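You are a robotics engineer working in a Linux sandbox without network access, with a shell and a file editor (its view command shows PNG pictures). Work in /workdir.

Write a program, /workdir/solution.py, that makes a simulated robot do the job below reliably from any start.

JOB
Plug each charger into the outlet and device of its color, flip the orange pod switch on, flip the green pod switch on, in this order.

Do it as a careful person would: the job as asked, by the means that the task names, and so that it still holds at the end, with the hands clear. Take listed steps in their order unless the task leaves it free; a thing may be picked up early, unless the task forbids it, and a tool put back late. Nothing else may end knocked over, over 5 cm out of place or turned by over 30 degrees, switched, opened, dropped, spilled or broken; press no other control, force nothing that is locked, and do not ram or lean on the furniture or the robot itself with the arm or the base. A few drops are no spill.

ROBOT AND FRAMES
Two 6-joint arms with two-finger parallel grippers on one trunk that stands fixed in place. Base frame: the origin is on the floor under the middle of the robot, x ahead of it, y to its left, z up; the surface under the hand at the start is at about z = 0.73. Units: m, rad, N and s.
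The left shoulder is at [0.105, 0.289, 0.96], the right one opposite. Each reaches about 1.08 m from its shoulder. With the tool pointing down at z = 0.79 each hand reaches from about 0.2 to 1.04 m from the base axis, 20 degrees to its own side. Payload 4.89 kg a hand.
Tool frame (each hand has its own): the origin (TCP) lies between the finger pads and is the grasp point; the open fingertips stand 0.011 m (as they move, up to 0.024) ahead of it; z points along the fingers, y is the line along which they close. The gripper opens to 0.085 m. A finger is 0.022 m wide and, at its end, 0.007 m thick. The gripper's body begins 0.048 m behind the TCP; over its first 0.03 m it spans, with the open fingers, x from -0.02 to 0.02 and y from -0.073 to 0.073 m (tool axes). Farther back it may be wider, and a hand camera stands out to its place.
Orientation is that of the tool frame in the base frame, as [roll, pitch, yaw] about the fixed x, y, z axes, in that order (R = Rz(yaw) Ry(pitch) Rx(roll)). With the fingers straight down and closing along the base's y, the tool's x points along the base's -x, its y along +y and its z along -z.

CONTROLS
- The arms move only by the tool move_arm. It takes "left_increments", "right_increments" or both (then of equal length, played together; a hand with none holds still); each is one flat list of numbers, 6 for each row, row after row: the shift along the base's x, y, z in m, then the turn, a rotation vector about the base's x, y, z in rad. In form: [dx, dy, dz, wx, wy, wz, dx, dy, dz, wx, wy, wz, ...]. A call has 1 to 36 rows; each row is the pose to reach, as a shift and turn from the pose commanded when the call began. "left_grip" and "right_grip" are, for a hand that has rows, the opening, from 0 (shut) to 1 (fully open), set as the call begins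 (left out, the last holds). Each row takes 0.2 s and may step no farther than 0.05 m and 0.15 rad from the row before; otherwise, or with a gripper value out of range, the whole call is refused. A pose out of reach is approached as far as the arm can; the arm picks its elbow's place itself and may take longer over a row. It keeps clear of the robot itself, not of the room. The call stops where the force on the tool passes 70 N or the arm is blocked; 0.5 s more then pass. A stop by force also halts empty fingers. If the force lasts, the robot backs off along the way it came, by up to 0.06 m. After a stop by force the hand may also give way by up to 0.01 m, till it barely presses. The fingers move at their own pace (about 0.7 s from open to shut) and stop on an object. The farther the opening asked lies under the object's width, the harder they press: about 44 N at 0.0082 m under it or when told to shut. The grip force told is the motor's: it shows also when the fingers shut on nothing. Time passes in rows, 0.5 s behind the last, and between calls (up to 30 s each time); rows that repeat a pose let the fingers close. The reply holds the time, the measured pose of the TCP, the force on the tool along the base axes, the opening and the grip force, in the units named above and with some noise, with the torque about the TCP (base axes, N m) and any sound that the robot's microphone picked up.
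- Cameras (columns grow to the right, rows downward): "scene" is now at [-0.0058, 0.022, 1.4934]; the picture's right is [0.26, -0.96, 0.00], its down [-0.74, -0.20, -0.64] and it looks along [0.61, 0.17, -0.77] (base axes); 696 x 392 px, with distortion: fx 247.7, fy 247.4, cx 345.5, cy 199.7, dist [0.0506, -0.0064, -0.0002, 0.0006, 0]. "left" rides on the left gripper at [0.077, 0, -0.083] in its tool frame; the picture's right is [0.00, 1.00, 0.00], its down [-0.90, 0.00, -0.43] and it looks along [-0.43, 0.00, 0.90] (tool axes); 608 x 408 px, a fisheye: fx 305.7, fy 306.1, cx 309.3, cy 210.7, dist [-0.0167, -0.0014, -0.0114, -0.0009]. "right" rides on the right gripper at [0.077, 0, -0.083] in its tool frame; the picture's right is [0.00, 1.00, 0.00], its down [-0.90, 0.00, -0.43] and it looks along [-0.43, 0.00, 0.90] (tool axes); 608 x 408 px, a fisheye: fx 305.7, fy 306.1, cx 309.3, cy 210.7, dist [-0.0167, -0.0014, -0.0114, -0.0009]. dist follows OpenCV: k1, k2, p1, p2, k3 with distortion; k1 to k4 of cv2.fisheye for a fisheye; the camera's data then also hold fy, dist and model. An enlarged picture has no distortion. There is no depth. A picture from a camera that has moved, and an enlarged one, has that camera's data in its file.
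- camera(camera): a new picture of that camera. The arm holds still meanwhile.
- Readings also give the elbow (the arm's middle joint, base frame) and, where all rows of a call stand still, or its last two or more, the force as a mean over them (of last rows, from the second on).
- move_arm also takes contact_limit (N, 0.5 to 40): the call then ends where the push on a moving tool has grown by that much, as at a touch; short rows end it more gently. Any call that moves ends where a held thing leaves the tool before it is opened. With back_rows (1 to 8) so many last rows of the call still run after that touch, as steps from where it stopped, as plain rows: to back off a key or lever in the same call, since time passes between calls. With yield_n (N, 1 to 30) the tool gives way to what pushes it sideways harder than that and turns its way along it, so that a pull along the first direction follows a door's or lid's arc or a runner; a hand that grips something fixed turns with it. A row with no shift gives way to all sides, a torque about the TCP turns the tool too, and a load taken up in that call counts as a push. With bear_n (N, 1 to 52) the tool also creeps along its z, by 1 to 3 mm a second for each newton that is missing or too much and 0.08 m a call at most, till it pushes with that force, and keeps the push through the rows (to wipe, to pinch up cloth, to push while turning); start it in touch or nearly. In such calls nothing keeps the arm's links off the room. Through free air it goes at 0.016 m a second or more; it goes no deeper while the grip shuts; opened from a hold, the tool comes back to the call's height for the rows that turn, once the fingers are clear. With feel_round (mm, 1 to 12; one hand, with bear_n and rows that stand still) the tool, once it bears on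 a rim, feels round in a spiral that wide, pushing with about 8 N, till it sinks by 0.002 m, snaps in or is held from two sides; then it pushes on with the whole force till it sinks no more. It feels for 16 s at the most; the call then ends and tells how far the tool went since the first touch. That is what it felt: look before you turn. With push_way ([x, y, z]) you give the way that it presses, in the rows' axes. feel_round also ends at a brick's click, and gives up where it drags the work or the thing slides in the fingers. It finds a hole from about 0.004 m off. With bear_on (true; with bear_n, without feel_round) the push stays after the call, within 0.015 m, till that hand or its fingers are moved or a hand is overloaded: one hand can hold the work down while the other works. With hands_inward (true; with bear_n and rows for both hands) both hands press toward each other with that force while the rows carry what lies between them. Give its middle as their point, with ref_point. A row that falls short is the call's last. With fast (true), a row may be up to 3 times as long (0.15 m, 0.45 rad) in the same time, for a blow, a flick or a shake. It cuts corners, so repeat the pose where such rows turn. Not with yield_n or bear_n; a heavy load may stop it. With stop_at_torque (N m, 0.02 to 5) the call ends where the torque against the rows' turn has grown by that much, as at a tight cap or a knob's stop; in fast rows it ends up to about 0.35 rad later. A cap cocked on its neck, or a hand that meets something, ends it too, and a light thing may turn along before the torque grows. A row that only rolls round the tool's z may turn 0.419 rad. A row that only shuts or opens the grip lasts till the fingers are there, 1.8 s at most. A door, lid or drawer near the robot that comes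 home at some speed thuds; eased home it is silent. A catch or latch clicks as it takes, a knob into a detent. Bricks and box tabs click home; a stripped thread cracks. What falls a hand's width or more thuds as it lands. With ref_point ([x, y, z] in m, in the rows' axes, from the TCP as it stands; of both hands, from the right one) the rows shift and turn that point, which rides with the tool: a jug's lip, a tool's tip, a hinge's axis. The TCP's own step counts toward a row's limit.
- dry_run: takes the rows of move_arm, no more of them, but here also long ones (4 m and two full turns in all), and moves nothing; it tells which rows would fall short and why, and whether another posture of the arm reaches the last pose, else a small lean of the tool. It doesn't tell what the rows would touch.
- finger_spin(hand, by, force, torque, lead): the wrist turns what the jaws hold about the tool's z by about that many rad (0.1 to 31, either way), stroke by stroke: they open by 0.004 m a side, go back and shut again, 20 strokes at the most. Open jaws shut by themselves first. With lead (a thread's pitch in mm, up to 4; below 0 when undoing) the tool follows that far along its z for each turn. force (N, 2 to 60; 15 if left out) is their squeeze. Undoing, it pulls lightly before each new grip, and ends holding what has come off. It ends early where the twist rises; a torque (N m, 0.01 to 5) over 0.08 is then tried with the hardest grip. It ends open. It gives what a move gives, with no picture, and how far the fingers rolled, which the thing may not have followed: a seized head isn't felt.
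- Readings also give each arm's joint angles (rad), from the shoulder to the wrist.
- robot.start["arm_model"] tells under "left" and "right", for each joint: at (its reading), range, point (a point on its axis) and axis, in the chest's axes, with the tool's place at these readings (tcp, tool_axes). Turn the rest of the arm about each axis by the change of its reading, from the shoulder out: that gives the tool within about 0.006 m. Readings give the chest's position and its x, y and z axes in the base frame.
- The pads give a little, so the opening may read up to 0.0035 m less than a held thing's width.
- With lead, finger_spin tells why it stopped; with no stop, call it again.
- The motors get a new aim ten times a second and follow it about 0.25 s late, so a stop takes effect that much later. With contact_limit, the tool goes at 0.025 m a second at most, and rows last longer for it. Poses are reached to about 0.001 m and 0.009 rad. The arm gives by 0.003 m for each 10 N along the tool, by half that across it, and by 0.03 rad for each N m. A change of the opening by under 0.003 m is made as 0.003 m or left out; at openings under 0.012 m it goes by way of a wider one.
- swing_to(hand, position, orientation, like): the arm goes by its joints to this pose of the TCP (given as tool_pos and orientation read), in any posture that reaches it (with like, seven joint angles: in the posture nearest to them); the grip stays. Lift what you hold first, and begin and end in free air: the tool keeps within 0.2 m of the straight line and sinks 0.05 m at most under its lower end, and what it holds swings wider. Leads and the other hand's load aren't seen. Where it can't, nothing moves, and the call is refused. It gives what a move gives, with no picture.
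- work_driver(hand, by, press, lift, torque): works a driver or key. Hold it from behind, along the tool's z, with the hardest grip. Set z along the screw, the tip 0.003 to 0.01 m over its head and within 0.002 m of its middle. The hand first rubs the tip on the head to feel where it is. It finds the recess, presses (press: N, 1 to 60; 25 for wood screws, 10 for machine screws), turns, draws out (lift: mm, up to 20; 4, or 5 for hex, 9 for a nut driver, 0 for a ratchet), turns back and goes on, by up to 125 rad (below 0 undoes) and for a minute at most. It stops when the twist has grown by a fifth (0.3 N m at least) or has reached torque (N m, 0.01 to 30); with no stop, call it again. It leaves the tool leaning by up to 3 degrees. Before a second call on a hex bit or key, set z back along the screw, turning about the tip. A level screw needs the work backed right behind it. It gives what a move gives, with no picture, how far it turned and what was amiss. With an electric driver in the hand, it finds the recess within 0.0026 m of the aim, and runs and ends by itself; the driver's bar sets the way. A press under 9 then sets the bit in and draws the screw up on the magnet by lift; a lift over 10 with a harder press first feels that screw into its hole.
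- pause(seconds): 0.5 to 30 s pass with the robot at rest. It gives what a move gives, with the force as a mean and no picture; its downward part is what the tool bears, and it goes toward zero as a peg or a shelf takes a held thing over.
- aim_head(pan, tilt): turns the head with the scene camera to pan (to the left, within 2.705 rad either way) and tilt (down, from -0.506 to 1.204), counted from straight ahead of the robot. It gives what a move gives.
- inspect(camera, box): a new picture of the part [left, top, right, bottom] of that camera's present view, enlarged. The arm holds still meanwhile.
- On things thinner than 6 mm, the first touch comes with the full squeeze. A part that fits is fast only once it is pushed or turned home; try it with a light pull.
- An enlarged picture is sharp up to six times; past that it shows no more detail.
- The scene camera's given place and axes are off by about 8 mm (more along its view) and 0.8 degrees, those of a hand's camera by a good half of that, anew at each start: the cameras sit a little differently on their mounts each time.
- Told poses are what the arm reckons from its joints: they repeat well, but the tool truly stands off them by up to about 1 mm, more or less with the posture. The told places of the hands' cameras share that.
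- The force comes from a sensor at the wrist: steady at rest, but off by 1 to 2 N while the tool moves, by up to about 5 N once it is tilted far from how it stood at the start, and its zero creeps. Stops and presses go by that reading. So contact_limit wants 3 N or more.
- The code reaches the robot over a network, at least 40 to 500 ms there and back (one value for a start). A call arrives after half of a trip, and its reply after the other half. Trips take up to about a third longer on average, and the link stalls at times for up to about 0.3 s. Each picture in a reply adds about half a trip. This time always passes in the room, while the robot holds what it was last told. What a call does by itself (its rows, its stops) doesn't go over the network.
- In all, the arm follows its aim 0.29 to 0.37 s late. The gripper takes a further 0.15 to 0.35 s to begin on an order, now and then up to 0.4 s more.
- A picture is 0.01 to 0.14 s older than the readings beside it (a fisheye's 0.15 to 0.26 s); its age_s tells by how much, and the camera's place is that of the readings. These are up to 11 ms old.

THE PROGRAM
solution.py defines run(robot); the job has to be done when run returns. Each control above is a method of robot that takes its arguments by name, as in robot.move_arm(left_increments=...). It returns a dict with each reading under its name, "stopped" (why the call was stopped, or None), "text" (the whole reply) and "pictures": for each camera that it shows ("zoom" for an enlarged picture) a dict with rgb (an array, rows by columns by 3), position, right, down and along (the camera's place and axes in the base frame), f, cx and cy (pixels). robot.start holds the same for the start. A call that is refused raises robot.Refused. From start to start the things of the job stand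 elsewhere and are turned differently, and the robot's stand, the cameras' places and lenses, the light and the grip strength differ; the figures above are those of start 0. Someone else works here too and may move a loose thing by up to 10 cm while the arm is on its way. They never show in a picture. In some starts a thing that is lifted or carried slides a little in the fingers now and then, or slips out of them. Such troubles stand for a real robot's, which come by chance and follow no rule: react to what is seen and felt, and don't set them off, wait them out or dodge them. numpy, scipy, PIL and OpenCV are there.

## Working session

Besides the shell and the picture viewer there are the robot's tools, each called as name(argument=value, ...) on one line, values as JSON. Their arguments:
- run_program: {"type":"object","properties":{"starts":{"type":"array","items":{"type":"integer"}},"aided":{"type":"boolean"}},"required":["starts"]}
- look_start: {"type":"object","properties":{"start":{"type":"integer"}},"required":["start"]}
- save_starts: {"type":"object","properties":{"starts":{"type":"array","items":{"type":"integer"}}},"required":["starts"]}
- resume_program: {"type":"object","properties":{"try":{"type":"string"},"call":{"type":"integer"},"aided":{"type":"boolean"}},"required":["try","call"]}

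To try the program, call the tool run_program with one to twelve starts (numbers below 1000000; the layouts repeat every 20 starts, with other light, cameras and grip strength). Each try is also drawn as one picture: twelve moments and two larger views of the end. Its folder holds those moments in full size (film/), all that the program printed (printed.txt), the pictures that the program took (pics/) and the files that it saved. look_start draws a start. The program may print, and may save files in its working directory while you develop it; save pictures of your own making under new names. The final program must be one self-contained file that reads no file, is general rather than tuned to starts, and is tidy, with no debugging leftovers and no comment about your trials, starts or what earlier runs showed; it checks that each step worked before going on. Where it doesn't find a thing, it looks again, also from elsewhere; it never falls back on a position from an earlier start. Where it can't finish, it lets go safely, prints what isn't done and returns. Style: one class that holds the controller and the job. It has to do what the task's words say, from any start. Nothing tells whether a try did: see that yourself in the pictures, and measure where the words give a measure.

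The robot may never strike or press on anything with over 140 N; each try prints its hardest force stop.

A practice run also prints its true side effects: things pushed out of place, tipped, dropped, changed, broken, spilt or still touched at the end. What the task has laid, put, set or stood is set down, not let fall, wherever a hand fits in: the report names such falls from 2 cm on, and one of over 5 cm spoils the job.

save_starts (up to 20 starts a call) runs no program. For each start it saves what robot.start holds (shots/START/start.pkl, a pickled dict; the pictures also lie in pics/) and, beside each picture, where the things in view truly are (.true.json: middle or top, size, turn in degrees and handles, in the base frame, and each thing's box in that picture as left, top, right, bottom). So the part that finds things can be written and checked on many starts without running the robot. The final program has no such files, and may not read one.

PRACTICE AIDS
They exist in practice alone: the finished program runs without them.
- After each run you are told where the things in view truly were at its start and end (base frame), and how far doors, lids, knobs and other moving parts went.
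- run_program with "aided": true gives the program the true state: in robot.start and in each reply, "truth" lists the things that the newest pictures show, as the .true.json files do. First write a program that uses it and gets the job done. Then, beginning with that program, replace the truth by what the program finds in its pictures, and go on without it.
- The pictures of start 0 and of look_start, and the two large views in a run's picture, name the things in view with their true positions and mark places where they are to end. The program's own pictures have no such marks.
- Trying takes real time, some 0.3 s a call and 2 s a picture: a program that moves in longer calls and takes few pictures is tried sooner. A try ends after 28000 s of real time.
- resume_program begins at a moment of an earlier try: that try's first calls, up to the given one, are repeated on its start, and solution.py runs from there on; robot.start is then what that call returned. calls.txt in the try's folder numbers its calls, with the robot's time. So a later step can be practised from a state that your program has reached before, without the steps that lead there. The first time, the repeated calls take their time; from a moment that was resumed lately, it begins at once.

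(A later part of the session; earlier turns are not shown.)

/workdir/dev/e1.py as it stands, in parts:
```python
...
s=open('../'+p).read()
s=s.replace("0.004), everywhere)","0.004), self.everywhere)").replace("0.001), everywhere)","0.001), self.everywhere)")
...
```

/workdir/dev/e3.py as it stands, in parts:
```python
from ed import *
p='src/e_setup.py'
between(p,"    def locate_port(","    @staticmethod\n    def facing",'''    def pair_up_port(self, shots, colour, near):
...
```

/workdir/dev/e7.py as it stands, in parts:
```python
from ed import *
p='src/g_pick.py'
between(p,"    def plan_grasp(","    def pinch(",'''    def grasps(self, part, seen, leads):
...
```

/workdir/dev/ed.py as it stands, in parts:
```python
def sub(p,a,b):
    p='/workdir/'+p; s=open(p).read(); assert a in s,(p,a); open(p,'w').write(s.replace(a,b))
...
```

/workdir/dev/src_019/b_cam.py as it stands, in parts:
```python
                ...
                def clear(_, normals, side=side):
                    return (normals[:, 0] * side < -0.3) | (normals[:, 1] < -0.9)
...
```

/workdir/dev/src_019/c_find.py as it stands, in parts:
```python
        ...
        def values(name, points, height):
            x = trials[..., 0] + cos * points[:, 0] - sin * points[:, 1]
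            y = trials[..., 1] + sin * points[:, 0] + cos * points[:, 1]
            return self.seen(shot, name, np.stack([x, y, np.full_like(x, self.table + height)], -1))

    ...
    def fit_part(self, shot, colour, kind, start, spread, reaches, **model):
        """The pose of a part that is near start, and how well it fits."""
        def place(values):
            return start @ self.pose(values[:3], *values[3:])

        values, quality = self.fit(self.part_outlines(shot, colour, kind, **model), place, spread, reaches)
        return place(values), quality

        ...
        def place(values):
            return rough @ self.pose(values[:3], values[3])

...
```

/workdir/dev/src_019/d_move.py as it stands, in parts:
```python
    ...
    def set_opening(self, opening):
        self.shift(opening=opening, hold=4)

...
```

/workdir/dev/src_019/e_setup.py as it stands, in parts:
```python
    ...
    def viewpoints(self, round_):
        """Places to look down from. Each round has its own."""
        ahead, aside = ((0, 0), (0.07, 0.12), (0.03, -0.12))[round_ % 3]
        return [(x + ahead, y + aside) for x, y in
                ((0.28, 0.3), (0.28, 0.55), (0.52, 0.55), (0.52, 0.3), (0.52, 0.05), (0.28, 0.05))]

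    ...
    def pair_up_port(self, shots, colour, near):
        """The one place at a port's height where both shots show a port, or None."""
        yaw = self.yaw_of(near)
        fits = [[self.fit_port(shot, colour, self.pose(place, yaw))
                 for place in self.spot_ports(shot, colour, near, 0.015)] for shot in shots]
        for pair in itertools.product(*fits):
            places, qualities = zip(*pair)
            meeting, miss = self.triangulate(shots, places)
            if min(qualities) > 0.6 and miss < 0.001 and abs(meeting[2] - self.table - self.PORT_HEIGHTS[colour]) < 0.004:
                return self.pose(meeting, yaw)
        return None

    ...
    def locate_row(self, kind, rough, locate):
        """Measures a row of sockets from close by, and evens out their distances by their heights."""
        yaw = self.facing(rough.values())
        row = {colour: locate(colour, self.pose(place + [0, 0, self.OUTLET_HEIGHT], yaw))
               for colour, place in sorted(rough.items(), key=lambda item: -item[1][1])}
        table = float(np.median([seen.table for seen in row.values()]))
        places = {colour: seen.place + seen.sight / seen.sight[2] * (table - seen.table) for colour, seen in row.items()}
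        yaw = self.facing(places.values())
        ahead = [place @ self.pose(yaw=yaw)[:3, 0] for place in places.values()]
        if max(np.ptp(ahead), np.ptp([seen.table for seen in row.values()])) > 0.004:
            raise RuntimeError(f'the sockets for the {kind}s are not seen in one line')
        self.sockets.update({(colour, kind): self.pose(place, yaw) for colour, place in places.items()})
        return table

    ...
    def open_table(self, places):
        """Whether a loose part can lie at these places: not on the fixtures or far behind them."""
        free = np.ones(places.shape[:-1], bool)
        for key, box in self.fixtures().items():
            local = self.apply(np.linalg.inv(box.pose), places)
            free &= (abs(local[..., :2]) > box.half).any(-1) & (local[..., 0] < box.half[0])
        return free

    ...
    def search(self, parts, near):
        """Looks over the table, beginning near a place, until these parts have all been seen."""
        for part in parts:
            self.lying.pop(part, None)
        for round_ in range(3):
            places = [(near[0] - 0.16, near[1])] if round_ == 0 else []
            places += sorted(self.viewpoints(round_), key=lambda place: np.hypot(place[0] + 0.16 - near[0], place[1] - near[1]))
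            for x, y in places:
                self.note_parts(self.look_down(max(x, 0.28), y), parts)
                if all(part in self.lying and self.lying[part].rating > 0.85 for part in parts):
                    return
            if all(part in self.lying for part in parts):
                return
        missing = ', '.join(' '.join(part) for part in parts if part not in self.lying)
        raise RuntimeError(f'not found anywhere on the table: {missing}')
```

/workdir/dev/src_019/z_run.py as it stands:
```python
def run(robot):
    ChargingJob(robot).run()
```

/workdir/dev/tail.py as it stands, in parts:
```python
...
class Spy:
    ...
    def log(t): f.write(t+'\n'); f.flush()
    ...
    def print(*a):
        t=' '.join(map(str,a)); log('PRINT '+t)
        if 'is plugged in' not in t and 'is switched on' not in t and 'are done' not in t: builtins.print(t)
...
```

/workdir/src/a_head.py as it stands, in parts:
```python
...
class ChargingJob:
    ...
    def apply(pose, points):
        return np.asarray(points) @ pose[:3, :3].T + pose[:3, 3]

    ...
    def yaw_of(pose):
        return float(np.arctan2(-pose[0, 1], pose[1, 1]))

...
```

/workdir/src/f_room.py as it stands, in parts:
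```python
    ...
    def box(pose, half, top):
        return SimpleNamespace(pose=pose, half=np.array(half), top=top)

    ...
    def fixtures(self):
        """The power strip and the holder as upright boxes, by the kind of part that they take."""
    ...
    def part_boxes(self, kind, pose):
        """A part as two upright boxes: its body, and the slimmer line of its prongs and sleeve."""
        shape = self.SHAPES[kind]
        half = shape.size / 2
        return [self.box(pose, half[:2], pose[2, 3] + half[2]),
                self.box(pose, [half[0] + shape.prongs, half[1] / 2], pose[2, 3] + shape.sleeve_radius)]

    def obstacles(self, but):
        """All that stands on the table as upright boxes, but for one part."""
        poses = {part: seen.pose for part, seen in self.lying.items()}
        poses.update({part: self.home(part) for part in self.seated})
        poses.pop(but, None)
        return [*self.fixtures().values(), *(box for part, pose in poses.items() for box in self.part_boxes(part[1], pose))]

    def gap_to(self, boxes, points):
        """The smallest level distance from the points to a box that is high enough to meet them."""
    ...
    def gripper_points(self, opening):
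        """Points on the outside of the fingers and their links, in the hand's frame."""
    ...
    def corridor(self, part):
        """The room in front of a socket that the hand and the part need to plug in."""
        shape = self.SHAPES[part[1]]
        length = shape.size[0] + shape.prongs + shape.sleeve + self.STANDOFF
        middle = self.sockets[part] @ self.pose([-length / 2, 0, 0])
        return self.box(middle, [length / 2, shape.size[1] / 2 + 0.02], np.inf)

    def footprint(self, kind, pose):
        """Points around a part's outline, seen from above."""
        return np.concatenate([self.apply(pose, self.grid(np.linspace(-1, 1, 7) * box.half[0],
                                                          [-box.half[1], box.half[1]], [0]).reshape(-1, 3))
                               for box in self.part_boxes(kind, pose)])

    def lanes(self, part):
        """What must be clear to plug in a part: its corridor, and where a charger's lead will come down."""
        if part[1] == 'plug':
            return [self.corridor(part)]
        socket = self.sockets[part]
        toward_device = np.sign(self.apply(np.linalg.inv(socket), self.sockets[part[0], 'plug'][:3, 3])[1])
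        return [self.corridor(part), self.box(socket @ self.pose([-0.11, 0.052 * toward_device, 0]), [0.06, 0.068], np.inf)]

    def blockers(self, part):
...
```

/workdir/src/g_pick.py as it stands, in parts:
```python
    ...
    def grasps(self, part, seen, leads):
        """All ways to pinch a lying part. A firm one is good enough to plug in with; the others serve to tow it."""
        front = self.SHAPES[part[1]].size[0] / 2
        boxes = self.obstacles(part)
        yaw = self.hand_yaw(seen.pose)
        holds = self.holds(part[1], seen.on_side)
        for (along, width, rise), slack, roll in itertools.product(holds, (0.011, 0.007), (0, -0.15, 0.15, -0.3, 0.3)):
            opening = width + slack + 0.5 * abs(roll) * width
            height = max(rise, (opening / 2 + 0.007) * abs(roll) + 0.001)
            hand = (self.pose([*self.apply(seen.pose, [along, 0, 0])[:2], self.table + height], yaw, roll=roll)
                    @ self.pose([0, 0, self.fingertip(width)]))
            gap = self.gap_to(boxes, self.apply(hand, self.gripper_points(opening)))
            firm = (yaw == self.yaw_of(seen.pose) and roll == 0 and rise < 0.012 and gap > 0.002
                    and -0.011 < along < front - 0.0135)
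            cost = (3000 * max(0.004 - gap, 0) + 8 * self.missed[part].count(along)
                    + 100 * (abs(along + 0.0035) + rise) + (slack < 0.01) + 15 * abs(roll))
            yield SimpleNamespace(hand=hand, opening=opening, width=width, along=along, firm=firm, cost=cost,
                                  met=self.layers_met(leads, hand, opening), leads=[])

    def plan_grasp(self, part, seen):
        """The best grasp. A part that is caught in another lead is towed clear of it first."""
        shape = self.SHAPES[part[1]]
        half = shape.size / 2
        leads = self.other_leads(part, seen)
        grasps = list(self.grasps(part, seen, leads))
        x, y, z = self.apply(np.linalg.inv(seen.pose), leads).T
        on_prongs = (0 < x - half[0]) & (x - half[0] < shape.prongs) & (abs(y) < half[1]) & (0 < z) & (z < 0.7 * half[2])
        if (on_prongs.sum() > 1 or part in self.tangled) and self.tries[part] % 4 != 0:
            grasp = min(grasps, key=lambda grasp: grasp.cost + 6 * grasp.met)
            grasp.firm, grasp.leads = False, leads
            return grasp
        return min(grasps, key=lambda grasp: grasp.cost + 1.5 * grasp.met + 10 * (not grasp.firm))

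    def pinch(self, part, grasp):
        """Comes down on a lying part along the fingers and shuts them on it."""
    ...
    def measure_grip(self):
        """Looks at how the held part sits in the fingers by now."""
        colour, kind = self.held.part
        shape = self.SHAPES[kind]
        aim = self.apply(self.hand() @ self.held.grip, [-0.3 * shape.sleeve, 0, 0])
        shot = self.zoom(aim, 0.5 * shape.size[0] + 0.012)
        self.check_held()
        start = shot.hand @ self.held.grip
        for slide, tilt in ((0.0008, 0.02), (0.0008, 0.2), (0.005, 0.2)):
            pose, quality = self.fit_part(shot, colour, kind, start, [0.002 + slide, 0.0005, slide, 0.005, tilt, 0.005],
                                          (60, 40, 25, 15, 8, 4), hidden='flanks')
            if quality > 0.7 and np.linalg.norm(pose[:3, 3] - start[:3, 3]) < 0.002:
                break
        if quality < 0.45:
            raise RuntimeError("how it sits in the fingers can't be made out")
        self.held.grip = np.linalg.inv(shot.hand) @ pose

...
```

```bash
cd /workdir/dev; python3 - <<'E'
from ed import *
sub('src/e_setup.py',"""            if min(qualities) > 0.6 and miss < 0.001 and abs(meeting[2] - self.table - self.PORT_HEIGHTS[colour]) < 0.004:
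""","""            too_high = meeting[2] - self.table - self.PORT_HEIGHTS[colour]
            if min(qualities) > 0.6 and miss < 0.001 and abs(too_high) < 0.004:
""")
sub('src/e_setup.py',"""        places = {colour: seen.place + seen.sight / seen.sight[2] * (table - seen.table) for colour, seen in row.items()}
""","""        places = {colour: seen.place + seen.sight / seen.sight[2] * (table - seen.table)
                  for colour, seen in row.items()}
""")
sub('src/e_setup.py',"""            places = [(near[0] - 0.16, near[1])] if round_ == 0 else []
            places += sorted(self.viewpoints(round_), key=lambda place: np.hypot(place[0] + 0.16 - near[0], place[1] - near[1]))
""","""            first = near[:2] - [0.16, 0]
            places = [first] if round_ == 0 else []
            places += sorted(self.viewpoints(round_), key=lambda place: np.linalg.norm(place - first))
""")
sub('src/e_setup.py',"for key, box in self.fixtures().items():","for box in self.fixtures().values():")
sub('src/f_room.py',"""        return [*self.fixtures().values(), *(box for part, pose in poses.items() for box in self.part_boxes(part[1], pose))]
""","""        boxes = [box for part, pose in poses.items() for box in self.part_boxes(part[1], pose)]
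        return [*self.fixtures().values(), *boxes]
""")
sub('src/f_room.py',"""        return [self.corridor(part), self.box(socket @ self.pose([-0.11, 0.052 * toward_device, 0]), [0.06, 0.068], np.inf)]
""","""        under_lead = self.box(socket @ self.pose([-0.11, 0.052 * toward_device, 0]), [0.06, 0.068], np.inf)
        return [self.corridor(part), under_lead]
""")
sub('src/g_pick.py',"""        for (along, width, rise), slack, roll in itertools.product(holds, (0.011, 0.007), (0, -0.15, 0.15, -0.3, 0.3)):
""","""        slacks, rolls = (0.011, 0.007), (0, -0.15, 0.15, -0.3, 0.3)
        for (along, width, rise), slack, roll in itertools.product(holds, slacks, rolls):
""")
sub('src/g_pick.py',"""        x, y, z = self.apply(np.linalg.inv(seen.pose), leads).T
        on_prongs = (0 < x - half[0]) & (x - half[0] < shape.prongs) & (abs(y) < half[1]) & (0 < z) & (z < 0.7 * half[2])
""","""        x, y, z = (self.apply(np.linalg.inv(seen.pose), leads) - [half[0], 0, 0]).T
        on_prongs = (0 < x) & (x < shape.prongs) & (abs(y) < half[1]) & (0 < z) & (z < 0.7 * half[2])
""")
sub('src/g_pick.py',"""            pose, quality = self.fit_part(shot, colour, kind, start, [0.002 + slide, 0.0005, slide, 0.005, tilt, 0.005],
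                                          (60, 40, 25, 15, 8, 4), hidden='flanks')
""","""            spread = [0.002 + slide, 0.0005, slide, 0.005, tilt, 0.005]
            pose, quality = self.fit_part(shot, colour, kind, start, spread, (60, 40, 25, 15, 8, 4), hidden='flanks')
""")
E
cd ..; for f in src/*.py; do python3 - "$f" <<'E'
import sys
p=sys.argv[1]; s=open(p).read().rstrip('\n')+'\n'
if not p.endswith('z_run.py'): s+='\n'
if p.endswith('z_run.py'): s='\n'+s.lstrip('\n')
open(p,'w').write(s)
E
done
cat > dev/b_stress.py <<'E'
def body(job):
    rng=np.random.default_rng(int(np.asarray(job.robot.start['pictures']['scene']['rgb']).sum())%100000)
    connect,shift,examine=job.connect,job.shift,job.examine
    def displace(part):
        if part not in job.lying: job.search([part],job.sockets[part][:3,3]-[0.1,0.05,0])
        seen=examine(part); old=copy.copy(seen); grasp=job.plan_grasp(part,seen)
        boxes=job.obstacles(part); yaw=job.yaw_of(seen.pose)
        for _ in range(300):
            a=rng.uniform(0,6.28); way=rng.uniform(0.04,0.1)*np.array([np.cos(a),np.sin(a),0]); turn=rng.uniform(-1.5,1.5)
            if not -2.7<job.yaw_of(grasp.hand)+turn<2.75: continue
            poses=[job.pose(seen.pose[:3,3]+s*way,yaw) for s in np.linspace(0.2,1,6)]+[job.pose(seen.pose[:3,3]+way,yaw+s*turn) for s in np.linspace(0,1,6)]
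            pts=np.concatenate([job.footprint(part[1],p) for p in poses]+[job.apply(p@job.pose([0,0,0.012]),job.gripper_points(grasp.opening)) for p in poses[6:]])
            if job.gap_to(boxes,pts)>0.004 and poses[-1][0,3]>0.36: break
        else: return
        job.pinch(part,grasp); shift([0,0,0.002]); shift(way,step=0.02); shift(turn=[0,0,turn],step=0.03); shift([0,0,-0.002])
        job.set_opening(job.width()+0.009); job.missed[part].clear()
        print('TEST moved',part[0],part[1],np.round(way[:2]*1e3),round(np.degrees(yaw+turn)))
        stale[part]=old; seen.pose=poses[-1]
    stale={}
    drops={}
    def my_connect():
        for part in [(job.COLOURS[i],'charger') for i in rng.permutation(3)[:2]]+[(job.COLOURS[rng.integers(3)],'plug')]:
            try: displace(part)
            except RuntimeError as e: print('TEST fail',e)
        job.lying.update(stale)
        for kind in ('charger','plug'):
            drops[job.COLOURS[rng.integers(3)],kind]=int(rng.integers(1,5))
        connect()
    def my_shift(*a,**k):
        if job.held and k.get('contact_limit')==5 and job.held.part in drops:
            drops[job.held.part]-=1
            if drops[job.held.part]<0:
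                del drops[job.held.part]; print('TEST drop',*job.held.part)
                shift(opening=job.width()+0.008,hold=4); shift(opening=0,hold=4)
        return shift(*a,**k)
    job.connect,job.shift=my_connect,my_shift
    job.run()
E
dev/build.sh dev dev/b_stress.py; awk 'length>118 {print FILENAME": "FNR": "length}' src/*.py
```

```text
1512 solution.py
```

run_program(starts=[160,166,167,169,171,173], aided=true)

```text
start 160: the program ran to its end; ended at 543 s after 356 calls; force stops 0; side effects: none; picture: runs/021_start160/film.png
truly, at the start (base frame, m): orange charger lead middle [0.627, 0.211, 0.734]; orange charger middle [0.668, 0.468, 0.747], turned -22.0 degrees; orange charger plug middle [0.634, -0.037, 0.736], turned -166.0 degrees; green charger lead middle [0.603, 0.279, 0.733]; green charger middle [0.573, 0.525, 0.747], turned -6.0 degrees; green charger plug middle [0.678, 0.054, 0.736], turned -150.0 degrees; blue charger lead middle [0.426, 0.165, 0.733]; blue charger middle [0.475, 0.396, 0.747], turned -24.0 degrees; blue charger plug middle [0.427, -0.06, 0.736], turned -168.0 degrees; yellow gear middle [0.624, -0.242, 0.752], turned -90.0 degrees; receiver module middle [0.678, -0.25, 0.755], turned -90.0 degrees; white gear middle [0.624, -0.31, 0.752], turned -90.0 degrees
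truly, at the end (base frame, m): orange charger lead middle [0.602, 0.361, 0.744]; orange charger middle [0.698, 0.535, 0.772], turned -90.0 degrees; orange charger plug middle [0.706, 0.187, 0.776], turned -90.0 degrees; green charger lead middle [0.609, 0.279, 0.746]; green charger middle [0.698, 0.45, 0.772], turned -90.0 degrees; green charger plug middle [0.705, 0.107, 0.776], turned -90.0 degrees; blue charger lead middle [0.62, 0.179, 0.751]; blue charger middle [0.698, 0.365, 0.772], turned -90.0 degrees; blue charger plug middle [0.706, -0.01, 0.763], turned -90.0 degrees; green pod switch middle [0.748, 0.103, 0.789], slid to 0.006 (shut 0.0, open 0.006); charging chart middle [0.892, 0.255, 0.863], turned -88.0 degrees; red shaft gear middle [0.624, -0.378, 0.77], turned -90.0 degrees; receiver module middle [0.678, -0.25, 0.755], turned -90.0 degrees; drive housing middle [0.525, -0.32, 0.751], turned -90.0 degrees; yellow gear middle [0.624, -0.242, 0.752], turned -90.0 degrees
truly, parts that move: red mailer right inner wall turns from 90 (shut) to 0 (open) degrees: 0 at the start, 0 to 0 on the way, 0 at the end; orange pod switch slides from 0 (shut) to 6 (open) mm: -0 at the start, -0 to 6 on the way, 6 at the end; green pod switch slides from 0 (shut) to 6 (open) mm: -0 at the start, -0 to 6 on the way, 6 at the end
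TEST moved orange charger [-36.  54.] 99
TEST moved blue charger [-67. -12.] 81
TEST moved blue plug [70. 48.] -65
TEST drop blue charger
blue charger: it slipped out of the fingers; trying again
TEST drop blue plug
blue plug: it slipped out of the fingers; trying again
seated 6 switched ['orange', 'green']

start 166: the program ran to its end; ended at 712 s after 420 calls; force stops 0; side effects: none; picture: runs/021_start166/film.png
truly, at the start (base frame, m): orange charger lead middle [0.642, 0.236, 0.734]; orange charger middle [0.675, 0.494, 0.747], turned -20.0 degrees; orange charger plug middle [0.656, -0.012, 0.736], turned -164.0 degrees; green charger lead middle [0.615, 0.296, 0.733]; green charger middle [0.61, 0.544, 0.747], turned -11.0 degrees; green charger plug middle [0.668, 0.065, 0.736], turned -156.0 degrees; blue charger lead middle [0.471, 0.169, 0.733]; blue charger middle [0.469, 0.406, 0.747], turned -12.0 degrees; blue charger plug middle [0.521, -0.05, 0.736], turned -156.0 degrees; charging chart middle [0.892, 0.26, 0.863], turned -89.0 degrees
truly, at the end (base frame, m): orange charger lead middle [0.602, 0.363, 0.744]; orange charger middle [0.698, 0.535, 0.772], turned -90.0 degrees; orange charger plug middle [0.706, 0.186, 0.776], turned -90.0 degrees; green charger lead middle [0.601, 0.281, 0.744]; green charger middle [0.698, 0.45, 0.772], turned -90.0 degrees; green charger plug middle [0.706, 0.106, 0.775], turned -90.0 degrees; blue charger lead middle [0.621, 0.178, 0.751]; blue charger middle [0.698, 0.365, 0.772], turned -90.0 degrees; blue charger plug middle [0.706, -0.01, 0.763], turned -90.0 degrees; green pod switch middle [0.748, 0.102, 0.789], slid to 0.006 (shut 0.0, open 0.006); charging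 chart middle [0.892, 0.26, 0.863], turned -89.0 degrees; red shaft gear middle [0.624, -0.378, 0.77], turned -90.0 degrees; receiver module middle [0.678, -0.25, 0.755], turned -90.0 degrees; drive housing middle [0.525, -0.32, 0.751], turned -90.0 degrees
truly, parts that move: red mailer right inner wall turns from 90 (shut) to 0 (open) degrees: 0 at the start, 0 to 0 on the way, 0 at the end; orange pod switch slides from 0 (shut) to 6 (open) mm: -0 at the start, -0 to 6 on the way, 6 at the end; green pod switch slides from 0 (shut) to 6 (open) mm: -0 at the start, -0 to 6 on the way, 6 at the end
TEST moved blue charger [-44.  -8.] 155
TEST moved green charger [-20.  59.] 5
TEST moved orange plug [-61.  12.] -119
TEST drop blue charger
blue charger: it slipped out of the fingers; trying again
TEST drop orange plug
orange plug: it slipped out of the fingers; trying again
seated 6 switched ['orange', 'green']

start 167: the program ran to its end; ended at 635 s after 399 calls; force stops 0; side effects: none; picture: runs/021_start167/film.png
truly, at the start (base frame, m): orange charger lead middle [0.637, 0.249, 0.733]; orange charger middle [0.675, 0.506, 0.747], turned -21.0 degrees; orange charger plug middle [0.649, 0.001, 0.736], turned -165.0 degrees; green charger lead middle [0.637, 0.448, 0.733]; green charger middle [0.672, 0.698, 0.747], turned -16.0 degrees; green charger plug middle [0.689, 0.216, 0.736], turned -160.0 degrees; blue charger lead middle [0.476, 0.231, 0.733]; blue charger middle [0.445, 0.465, 0.747], turned -5.0 degrees; blue charger plug middle [0.552, 0.019, 0.736], turned -149.0 degrees; yellow gear middle [0.624, -0.142, 0.752], turned -90.0 degrees; drive housing middle [0.525, -0.22, 0.751], turned -90.0 degrees; white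 gear middle [0.624, -0.21, 0.752], turned -90.0 degrees; receiver module middle [0.678, -0.15, 0.755], turned -90.0 degrees
truly, at the end (base frame, m): orange charger lead middle [0.601, 0.453, 0.744]; orange charger middle [0.698, 0.635, 0.772], turned -90.0 degrees; orange charger plug middle [0.706, 0.286, 0.776], turned -90.0 degrees; green charger lead middle [0.605, 0.385, 0.746]; green charger middle [0.698, 0.55, 0.771], turned -90.0 degrees; green charger plug middle [0.706, 0.206, 0.776], turned -91.0 degrees; blue charger lead middle [0.62, 0.278, 0.751]; blue charger middle [0.698, 0.465, 0.772], turned -90.0 degrees; blue charger plug middle [0.706, 0.09, 0.763], turned -90.0 degrees; green pod switch middle [0.748, 0.202, 0.789], slid to 0.006 (shut 0.0, open 0.006); charging chart middle [0.898, 0.35, 0.863], turned -88.0 degrees; receiver module middle [0.678, -0.15, 0.755], turned -90.0 degrees; yellow gear middle [0.624, -0.142, 0.752], turned -90.0 degrees
truly, parts that move: orange pod switch slides from 0 (shut) to 6 (open) mm: -0 at the start, -0 to 6 on the way, 6 at the end; green pod switch slides from 0 (shut) to 6 (open) mm: -0 at the start, -0 to 6 on the way, 6 at the end
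TEST moved orange charger [-43.  25.] 5
TEST moved blue charger [46. 19.] 151
TEST moved orange plug [ 51. -59.] -139
TEST drop blue charger
blue charger: it slipped out of the fingers; trying again
TEST drop green plug
green plug: it slipped out of the fingers; trying again
seated 6 switched ['orange', 'green']

start 169: the program ran to its end; ended at 704 s after 389 calls; force stops 0; side effects: none; picture: runs/021_start169/film.png
truly, at the start (base frame, m): orange charger lead middle [0.6, 0.178, 0.733]; orange charger middle [0.65, 0.433, 0.747], turned -28.0 degrees; orange charger plug middle [0.567, -0.067, 0.736], turned -172.0 degrees; green charger lead middle [0.566, 0.329, 0.733]; green charger middle [0.638, 0.566, 0.747], turned -29.0 degrees; green charger plug middle [0.546, 0.093, 0.736], turned -173.0 degrees; blue charger lead middle [0.43, 0.149, 0.733]; blue charger middle [0.439, 0.385, 0.747], turned -15.0 degrees; blue charger plug middle [0.469, -0.072, 0.736], turned -159.0 degrees; yellow gear middle [0.624, -0.242, 0.752], turned -90.0 degrees; receiver module middle [0.678, -0.25, 0.755], turned -90.0 degrees; white gear middle [0.624, -0.31, 0.752], turned -90.0 degrees; battery pack middle [0.678, -0.31, 0.756], turned -90.0 degrees; drive housing middle [0.525, -0.32, 0.751], turned -90.0 degrees; red shaft gear middle [0.624, -0.378, 0.77], turned -90.0 degrees; drive motor middle [0.678, -0.37, 0.755], turned -90.0 degrees
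truly, at the end (base frame, m): orange charger lead middle [0.604, 0.362, 0.745]; orange charger middle [0.698, 0.535, 0.772], turned -90.0 degrees; orange charger plug middle [0.706, 0.186, 0.776], turned -91.0 degrees; green charger lead middle [0.607, 0.278, 0.745]; green charger middle [0.698, 0.45, 0.772], turned -90.0 degrees; green charger plug middle [0.706, 0.106, 0.776], turned -90.0 degrees; blue charger lead middle [0.62, 0.179, 0.75]; blue charger middle [0.697, 0.365, 0.772], turned -90.0 degrees; blue charger plug middle [0.706, -0.01, 0.762], turned -90.0 degrees; green pod switch middle [0.748, 0.102, 0.789], slid to 0.006 (shut 0.0, open 0.006); charging chart middle [0.899, 0.282, 0.863], turned -89.0 degrees; red shaft gear middle [0.624, -0.378, 0.77], turned -90.0 degrees; receiver module middle [0.678, -0.25, 0.755], turned -90.0 degrees; drive housing middle [0.525, -0.32, 0.751], turned -90.0 degrees; yellow gear middle [0.624, -0.242, 0.752], turned -90.0 degrees
truly, parts that move: red mailer right inner wall turns from 90 (shut) to 0 (open) degrees: 0 at the start, 0 to 0 on the way, 0 at the end; orange pod switch slides from 0 (shut) to 6 (open) mm: -0 at the start, -0 to 6 on the way, 6 at the end; green pod switch slides from 0 (shut) to 6 (open) mm: -0 at the start, -0 to 6 on the way, 6 at the end
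TEST moved orange charger [-20. -37.] 141
TEST moved green charger [-39. -79.] 37
TEST moved orange plug [60. 79.] -151
TEST drop blue charger
blue charger: it slipped out of the fingers; trying again
TEST drop green plug
green plug: it slipped out of the fingers; trying again
seated 6 switched ['orange', 'green']

start 171: the program ran to its end; ended at 826 s after 520 calls; force stops 0; side effects: none; picture: runs/021_start171/film.png
truly, at the start (base frame, m): orange charger lead middle [0.632, 0.212, 0.733]; orange charger middle [0.669, 0.47, 0.747], turned -21.0 degrees; orange charger plug middle [0.645, -0.036, 0.736], turned -165.0 degrees; green charger lead middle [0.59, 0.34, 0.733]; green charger middle [0.636, 0.584, 0.747], turned -23.0 degrees; green charger plug middle [0.595, 0.103, 0.736], turned -167.0 degrees; blue charger lead middle [0.468, 0.222, 0.733]; blue charger middle [0.451, 0.458, 0.747], turned -8.0 degrees; blue charger plug middle [0.533, 0.007, 0.736], turned -152.0 degrees
truly, at the end (base frame, m): orange charger lead middle [0.6, 0.357, 0.745]; orange charger middle [0.698, 0.535, 0.771], turned -90.0 degrees; orange charger plug middle [0.706, 0.187, 0.776], turned -90.0 degrees; green charger lead middle [0.61, 0.286, 0.744]; green charger middle [0.698, 0.45, 0.772], turned -90.0 degrees; green charger plug middle [0.706, 0.107, 0.776], turned -90.0 degrees; blue charger lead middle [0.619, 0.179, 0.749]; blue charger middle [0.697, 0.365, 0.771], turned -90.0 degrees; blue charger plug middle [0.706, -0.01, 0.763], turned -90.0 degrees; green pod switch middle [0.748, 0.103, 0.789], slid to 0.006 (shut 0.0, open 0.006); charging chart middle [0.89, 0.314, 0.863], turned -88.0 degrees; red shaft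 gear middle [0.624, -0.378, 0.77], turned -90.0 degrees; receiver module middle [0.678, -0.25, 0.755], turned -90.0 degrees; drive housing middle [0.525, -0.32, 0.751], turned -90.0 degrees; yellow gear middle [0.624, -0.242, 0.752], turned -90.0 degrees
truly, parts that move: red mailer right inner wall turns from 90 (shut) to 0 (open) degrees: 0 at the start, 0 to 0 on the way, 0 at the end; orange pod switch slides from 0 (shut) to 6 (open) mm: -0 at the start, -0 to 6 on the way, 6 at the end; green pod switch slides from 0 (shut) to 6 (open) mm: -0 at the start, -0 to 6 on the way, 6 at the end
TEST moved green charger [-16. -40.] 114
TEST moved blue charger [53. -2.] 131
TEST moved blue plug [-30.  47.] -33
TEST drop blue charger
blue charger: it slipped out of the fingers; trying again
orange plug: it has slid in the fingers; trying again
TEST drop green plug
green plug: it slipped out of the fingers; trying again
seated 6 switched ['orange', 'green']

start 173: the program ran to its end; ended at 576 s after 403 calls; force stops 0; side effects: none; picture: runs/021_start173/film.png
truly, at the start (base frame, m): orange charger lead middle [0.664, 0.14, 0.735]; orange charger middle [0.676, 0.4, 0.747], turned -18.0 degrees; orange charger plug middle [0.68, -0.106, 0.736], turned -162.0 degrees; green charger lead middle [0.595, 0.327, 0.733]; green charger middle [0.568, 0.574, 0.747], turned -6.0 degrees; green charger plug middle [0.669, 0.103, 0.736], turned -150.0 degrees; blue charger lead middle [0.463, 0.271, 0.733]; blue charger middle [0.477, 0.507, 0.747], turned -16.0 degrees; blue charger plug middle [0.498, 0.049, 0.736], turned -160.0 degrees; yellow gear middle [0.624, -0.242, 0.752], turned -90.0 degrees; charging chart middle [0.891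, 0.255, 0.863], turned -89.0 degrees; receiver module middle [0.678, -0.25, 0.755], turned -90.0 degrees; white gear middle [0.624, -0.31, 0.752], turned -90.0 degrees; battery pack middle [0.678, -0.31, 0.756], turned -90.0 degrees; drive housing middle [0.525, -0.32, 0.751], turned -90.0 degrees; red shaft gear middle [0.624, -0.378, 0.77], turned -90.0 degrees
truly, at the end (base frame, m): orange charger lead middle [0.605, 0.342, 0.745]; orange charger middle [0.698, 0.535, 0.771], turned -90.0 degrees; orange charger plug middle [0.705, 0.186, 0.776], turned -90.0 degrees; green charger lead middle [0.608, 0.282, 0.746]; green charger middle [0.698, 0.45, 0.772], turned -90.0 degrees; green charger plug middle [0.706, 0.106, 0.776], turned -90.0 degrees; blue charger lead middle [0.62, 0.178, 0.753]; blue charger middle [0.698, 0.365, 0.772], turned -90.0 degrees; blue charger plug middle [0.706, -0.01, 0.763], turned -90.0 degrees; green pod switch middle [0.748, 0.102, 0.789], slid to 0.006 (shut 0.0, open 0.006); charging chart middle [0.891, 0.255, 0.863], turned -89.0 degrees; red shaft gear middle [0.624, -0.378, 0.77], turned -90.0 degrees; receiver module middle [0.678, -0.25, 0.755], turned -90.0 degrees; drive housing middle [0.525, -0.32, 0.751], turned -90.0 degrees; yellow gear middle [0.624, -0.242, 0.752], turned -90.0 degrees
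truly, parts that move: red mailer right inner wall turns from 90 (shut) to 0 (open) degrees: 0 at the start, 0 to 0 on the way, 0 at the end; orange pod switch slides from 0 (shut) to 6 (open) mm: -0 at the start, -0 to 6 on the way, 6 at the end; green pod switch slides from 0 (shut) to 6 (open) mm: -0 at the start, -0 to 6 on the way, 6 at the end
TEST moved green charger [71. 16.] 47
TEST moved blue charger [-61. -55.] 16
TEST fail the fingers met something on their way down
TEST drop blue charger
blue charger: it slipped out of the fingers; trying again
TEST drop blue plug
blue plug: it slipped out of the fingers; trying again
seated 6 switched ['orange', 'green']
```

```bash
cd /workdir; python3 dev/ev.py 021 | sed -e 's/\[TEST moved[^]]*\][^]]*\]//g' -e 's/it slipped out of the fingers; trying again/slip/g'; python3 dev/lg.py 021_start171 | grep -n -B14 -A3 "has slid" | cut -c1-210;  python3 dev/lg.py 021_start173 | grep -n -B6 -A1 "TEST fail" | cut -c1-210
```

```text
start160 F28 gaps -0.3..0.9    tow:gc Oc Gc [TEST drop blue charger] [blue charger: slip] Bc Gp Op [TEST drop blue plug] [blue plug: slip] Bp
start166 F38 gaps -0.5..0.5    tow:gc tow:oc Oc(2) Gc tow:bc [TEST drop blue charger] [blue charger: slip] Bc(2) [TEST drop orange plug] [orange plug: slip] Op Gp(4) Bp(2)
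start167 F41 gaps -0.4..0.3    tow:gc Oc Gc tow:bc [TEST drop blue charger] [blue charger: slip] tow:bc Bc(2) tow:gp Op(2) [TEST drop green plug] [green plug: slip] Gp Bp
start169 F37 gaps -0.2..0.7    tow:gc tow:oc Oc(2) Gc [TEST drop blue charger] [blue charger: slip] Bc Op [TEST drop green plug] [green plug: slip] tow:gp Gp Bp(2)
start171 F42 gaps -0.1..0.6    tow:gc tow:oc Oc(2) Gc(2) tow:bc [TEST drop blue charger] [blue charger: slip] tow:bc Bc(3) [orange plug: it has slid in the fingers; trying again] set_down: Op(13) [TEST drop green plug] [green plug: slip] Gp(13) Bp
start173 F49 gaps -0.2..1.6   [TEST fail the fingers met something on their way down] tow:gc tow:oc Oc Gc [TEST drop blue charger] [blue charger: slip] Bc Gp(2) Op(2) [TEST drop blue plug] [blue plug: slip] Bp(2)
121-445 fit_part pic49 blue charger (<[696.6 364.5 769.2] ypr[0.3 -0.1 0.0]> 0.8791) T[697 365 771] y-90.0 t92
122-446 < gap_at_socket 0.0005385 
123-447 PRINT blue charger is plugged in
124-448 > search (((orange plug) (green plug)) [
125-454 fit_lying pic51 orange plug {pose=<[631.1 91.8 733.3] ypr[-74.2 0.0 0.0]> quality=1 on_side=False} T[631 94 736] y-164.0 t90
126-455 fit_lying pic51 green plug {pose=<[592.3 107.3 733.3] ypr[-80.5 0.0 0.0]> quality=0.9841 on_side=False} T[592 109 736] y-170.0 t90
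127-458 < plan_grasp {hand=<[630.8 92.8 752.8] ypr[-74.2 0.0 0.0]> opening=0.023 width=0.012 along=-0.001 firm=True cost=0.4 met=0 leads=()} 
128-461   #265 t458 d[-0.1 -0.1 -66.8 -0.4 1.5 -0.7] {contact_limit: 6} p[0.6303 0.093 0.7543] o[3.14 0.0 1.848] F[0.3 0.0 0.9] w0.0231 stopped in row 7 (left hand): the force on the tool changed by as much a
129-464 < take None grip=<[1.3 0.5 -21.4] ypr[-0.0 -0.0 -0.1]>}
130-467 fit_part pic52 orange plug (<[631.1 89.0 731.6] ypr[-74.1 -0.2 -0.0]> 0.6842) T[630 94 737] y-164.0 t90
131-468 fit_part pic52 orange plug (<[631.0 89.3 731.6] ypr[-74.1 -4.3 -0.0]> 0.7368) T[630 94 737] y-164.0 t90
132-475 fit_part pic53 orange plug (<[670.2 185.4 772.4] ypr[-0.3 -0.3 -0.4]> 0.6389) T[667 186 778] y-91.0 t86
133-476 fit_part pic53 orange plug (<[670.2 185.2 772.3] ypr[-0.2 -2.4 -0.4]> 0.4444) T[667 186 778] y-91.0 t86
134-477 fit_part pic53 orange plug (<[667.2 185.5 777.1] ypr[-0.3 5.4 -0.4]> 0.8718) T[667 186 778] y-91.0 t86
135:479 PRINT orange plug: it has slid in the fingers; trying again
136-480 > recover ()
137-481 > set_down ()
138-484   #274 t475 d[0.0 0.0 -40.6 0.0 0.0 0.0] {contact_limit: 4} p[0.6666 0.1858 0.7546] o[3.14 0.016 -3.14] F[1.0 -0.2 0.5] w0.0121 stopped in row 9 (left hand): the force on the tool changed by as much a
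36-103 < plan_grasp {hand=<[476.0 502.7 758.2] ypr[74.2 0.0 0.0]> opening=0.041 width=0.03 along=-0.003 firm=True cost=0.5 met=0 leads=()} 
37-112 PRINT TEST moved blue charger [-61. -55.] 16
38-113 > search (((green plug)) [0.6214, 0.0558
39-132 fit_lying pic32 green plug {pose=<[670.5 101.7 736.5] ypr[-59.9 0.0 0.0]> quality=0.8772 on_side=False} T[669 103 736] y-150.0 t90
40-135 < plan_grasp {hand=<[666.0 109.5 759.0] ypr[-59.9 0.0 0.0]> opening=0.023 width=0.012 along=-0.009 firm=True cost=1 met=3 leads=()} 
41-137   #88 t121 d[-0.3 0.1 -64.2 4.3 0.6 1.4] {contact_limit: 6} p[0.6661 0.1097 0.7641] o[-3.141 -0.007 2.094] F[-0.3 0.7 1.5] w0.0232 stopped in row 7 (left hand): the force on the tool changed by as muc
42:138 PRINT TEST fail the fingers met something on their way down
43-143 > search (((green charger)) [0.5681, 0.5
```

```bash
cd /workdir; python3 - <<'E'
import glob,re
rows=[]
for d in sorted(glob.glob('runs/01[5-9]_start*')+glob.glob('runs/02*')):
    try: L=open(d+'/log.txt').read()
    except: continue
    m=re.findall(r'= fit_fingers .*-> \((\[.*?\]) ([\d.]+)\)',L); t=re.search(r' table ([\d.]+)',L)
    s=re.search(r'sockets (.*) table',L)
    if not(m and t and s): continue
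    z=[float(x) for x in re.findall(r'<\[[-\d.]+, [-\d.]+, ([\d.]+)\]',s.group(1))]
    x=[float(x) for x in re.findall(r'<\[([-\d.]+), ',s.group(1))]
    rows.append((float(t.group(1))*1000-730,d[5:],m[-1],z,x))
rows.sort()
import numpy as np
print(len(rows),np.round([r[0] for r in rows],1).tolist())
for r in rows[:4]+rows[-3:]: print(f'{r[0]:.1f}',*r[1:])
E
python3 dev/lg.py 021_start171 0 80 | cut -c1-200 | grep -v "spot_ports"| head -30
```

```text
52 [-2.7, -0.5, -0.4, -0.4, -0.4, -0.4, -0.3, -0.3, -0.1, -0.1, 0.0, 0.1, 0.1, 0.2, 0.2, 0.2, 0.2, 0.2, 0.3, 0.3, 0.3, 0.3, 0.4, 0.4, 0.4, 0.5, 0.5, 0.5, 0.5, 0.5, 0.6, 0.6, 0.6, 0.6, 0.6, 0.7, 0.7, 0.7, 0.7, 0.7, 0.7, 0.7, 0.8, 0.8, 0.8, 0.8, 1.1, 1.1, 1.4, 1.5, 1.6, 2.0]
-2.7 021_start171 ('[-0.0022, 0.0046, 0.0124, 0.0019, -0.0049, 0.0024]', '0.975') [769.3, 769.3, 769.3, 773.7, 773.7, 760.2] [721.1, 721.1, 721.1, 720.6, 720.8, 720.7]
-0.5 018_start107 ('[-0.001, 0.0001, -0.0018, -0.002, -0.0019, 0.0032]', '0.9702') [771.5, 771.5, 771.5, 775.8, 775.8, 762.3] [720.6, 720.3, 720.5, 720.5, 720.1, 719.9]
-0.4 015_start84 ('[0.0053, 0.0034, -0.006, -0.0039, -0.0001, 0.0018]', '0.988') [771.6, 771.6, 771.6, 775.6, 775.6, 762.1] [820.6, 820.4, 820.5, 820.4, 820.4, 820.4]
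-0.4 016_start97 ('[0.0004, -0.0005, -0.0051, -0.0048, -0.0002, 0.0082]', '0.9675') [771.6, 771.6, 771.6, 775.6, 775.6, 762.1] [720.5, 720.6, 721.0, 720.6, 720.7, 720.4]
1.5 015_start91 ('[-0.0025, 0.002, -0.0063, 0.0038, 0.0024, 0.004]', '0.9602') [773.5, 773.5, 773.5, 777.5, 777.5, 764.0] [719.4, 719.2, 719.6, 719.6, 720.1, 719.9]
1.6 018_start103 ('[0.0025, 0.0044, -0.0049, -0.0037, 0.0002, 0.0062]', '0.9228') [773.6, 773.6, 773.6, 777.9, 777.9, 764.4] [720.2, 720.4, 720.0, 719.8, 719.8, 719.4]
2.0 017_start101 ('[0.0013, 0.0047, 0.0043, -0.0022, -0.0008, 0.0025]', '0.968') [774.0, 774.0, 774.0, 778.6, 778.6, 765.1] [720.5, 720.7, 720.5, 720.0, 720.2, 719.8]
7 = fit_fingers ((pic0 pic1) (0.0852 0.0284)) -> ([-0.0022 0.0046 0.0124 0.0019 -0.0049 0.0024] 0.975)
20 = find_row ((pic2 pic3 pic4 pic5 pic6 pic7) .) -> {orange=[0.717 0.53 0.73] green=[0.72 0.446 0.73] blue=[0.72 0.365 0.73]}
21 = find_row ((pic2 pic3 pic4 pic5 pic6 pic7) .) -> {orange=[0.723 0.188 0.73] green=[0.726 0.107 0.73] blue=[0.714 0.029 0.73]}
26 = fit_outlet ((pic8 pic9) orange <[717.0 530.0 772.0] ypr[1.0 0.0 0.0]>) -> (<[721.1 534.6 769.3] ypr[-0.0 0.0 0.0]> 0.6829)
31 = fit_outlet ((pic10 pic11) green <[720.0 446.0 772.0] ypr[1.0 0.0 0.0]>) -> (<[721.2 449.6 769.1] ypr[0.0 0.0 0.0]> 0.6729)
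36 = fit_outlet ((pic12 pic13) blue <[720.0 365.0 772.0] ypr[1.0 0.0 0.0]>) -> (<[721.0 364.8 769.4] ypr[0.0 0.0 0.0]> 0.634)
45 = fit_port (pic15 orange <[722.9 185.8 771.2] ypr[-3.2 0.0 0.0]>) -> ([0.7229 0.1856 0.7713] 1)
46 = fit_port (pic15 orange <[723.6 198.5 779.5] ypr[-3.2 0.0 0.0]>) -> ([0.7235 0.1978 0.7805] 0.4074)
47 = fit_port (pic15 orange <[723.6 198.5 774.0] ypr[-3.2 0.0 0.0]>) -> ([0.7235 0.1976 0.7729] 0.32)
49 = fit_port (pic16 orange <[722.9 186.5 770.8] ypr[-3.2 0.0 0.0]>) -> ([0.7229 0.1864 0.7708] 1)
50 = fit_port (pic16 orange <[722.8 184.5 788.0] ypr[-3.2 0.0 0.0]>) -> ([0.7228 0.1836 0.7876] 0.4)
59 = fit_port (pic18 green <[725.9 104.5 767.2] ypr[-3.2 0.0 0.0]>) -> ([0.7259 0.1045 0.7675] 1)
60 = fit_port (pic18 green <[726.7 119.2 761.8] ypr[-3.2 0.0 0.0]>) -> ([0.7267 0.1197 0.7614] 0.1304)
61 = fit_port (pic18 green <[725.9 106.0 785.0] ypr[-3.2 0.0 0.0]>) -> ([0.726 0.1072 0.7854] 0.32)
63 = fit_port (pic19 green <[726.0 107.2 767.5] ypr[-3.2 0.0 0.0]>) -> ([0.726 0.1071 0.7675] 1)
64 = fit_port (pic19 green <[726.6 118.2 771.0] ypr[-3.2 0.0 0.0]>) -> ([0.7266 0.1185 0.7715] 0.12)
65 = fit_port (pic19 green <[726.6 118.2 764.0] ypr[-3.2 0.0 0.0]>) -> ([0.7266 0.1186 0.7641] 0.1304)
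74 = fit_port (pic21 blue <[712.0 -7.4 770.8] ypr[-3.2 0.0 0.0]>) -> ([0.712 -0.0074 0.7708] 1)
75 = fit_port (pic21 blue <[711.4 -18.2 770.8] ypr[-3.2 0.0 0.0]>) -> ([0.7113 -0.0192 0.7717] 0.8636)
77 = fit_port (pic22 blue <[711.8 -10.9 770.8] ypr[-3.2 0.0 0.0]>) -> ([0.7118 -0.0109 0.7708] 1)
78 = fit_port (pic22 blue <[711.1 -22.2 771.5] ypr[-3.2 0.0 0.0]>) -> ([0.7111 -0.0232 0.7717] 0.8636)
```

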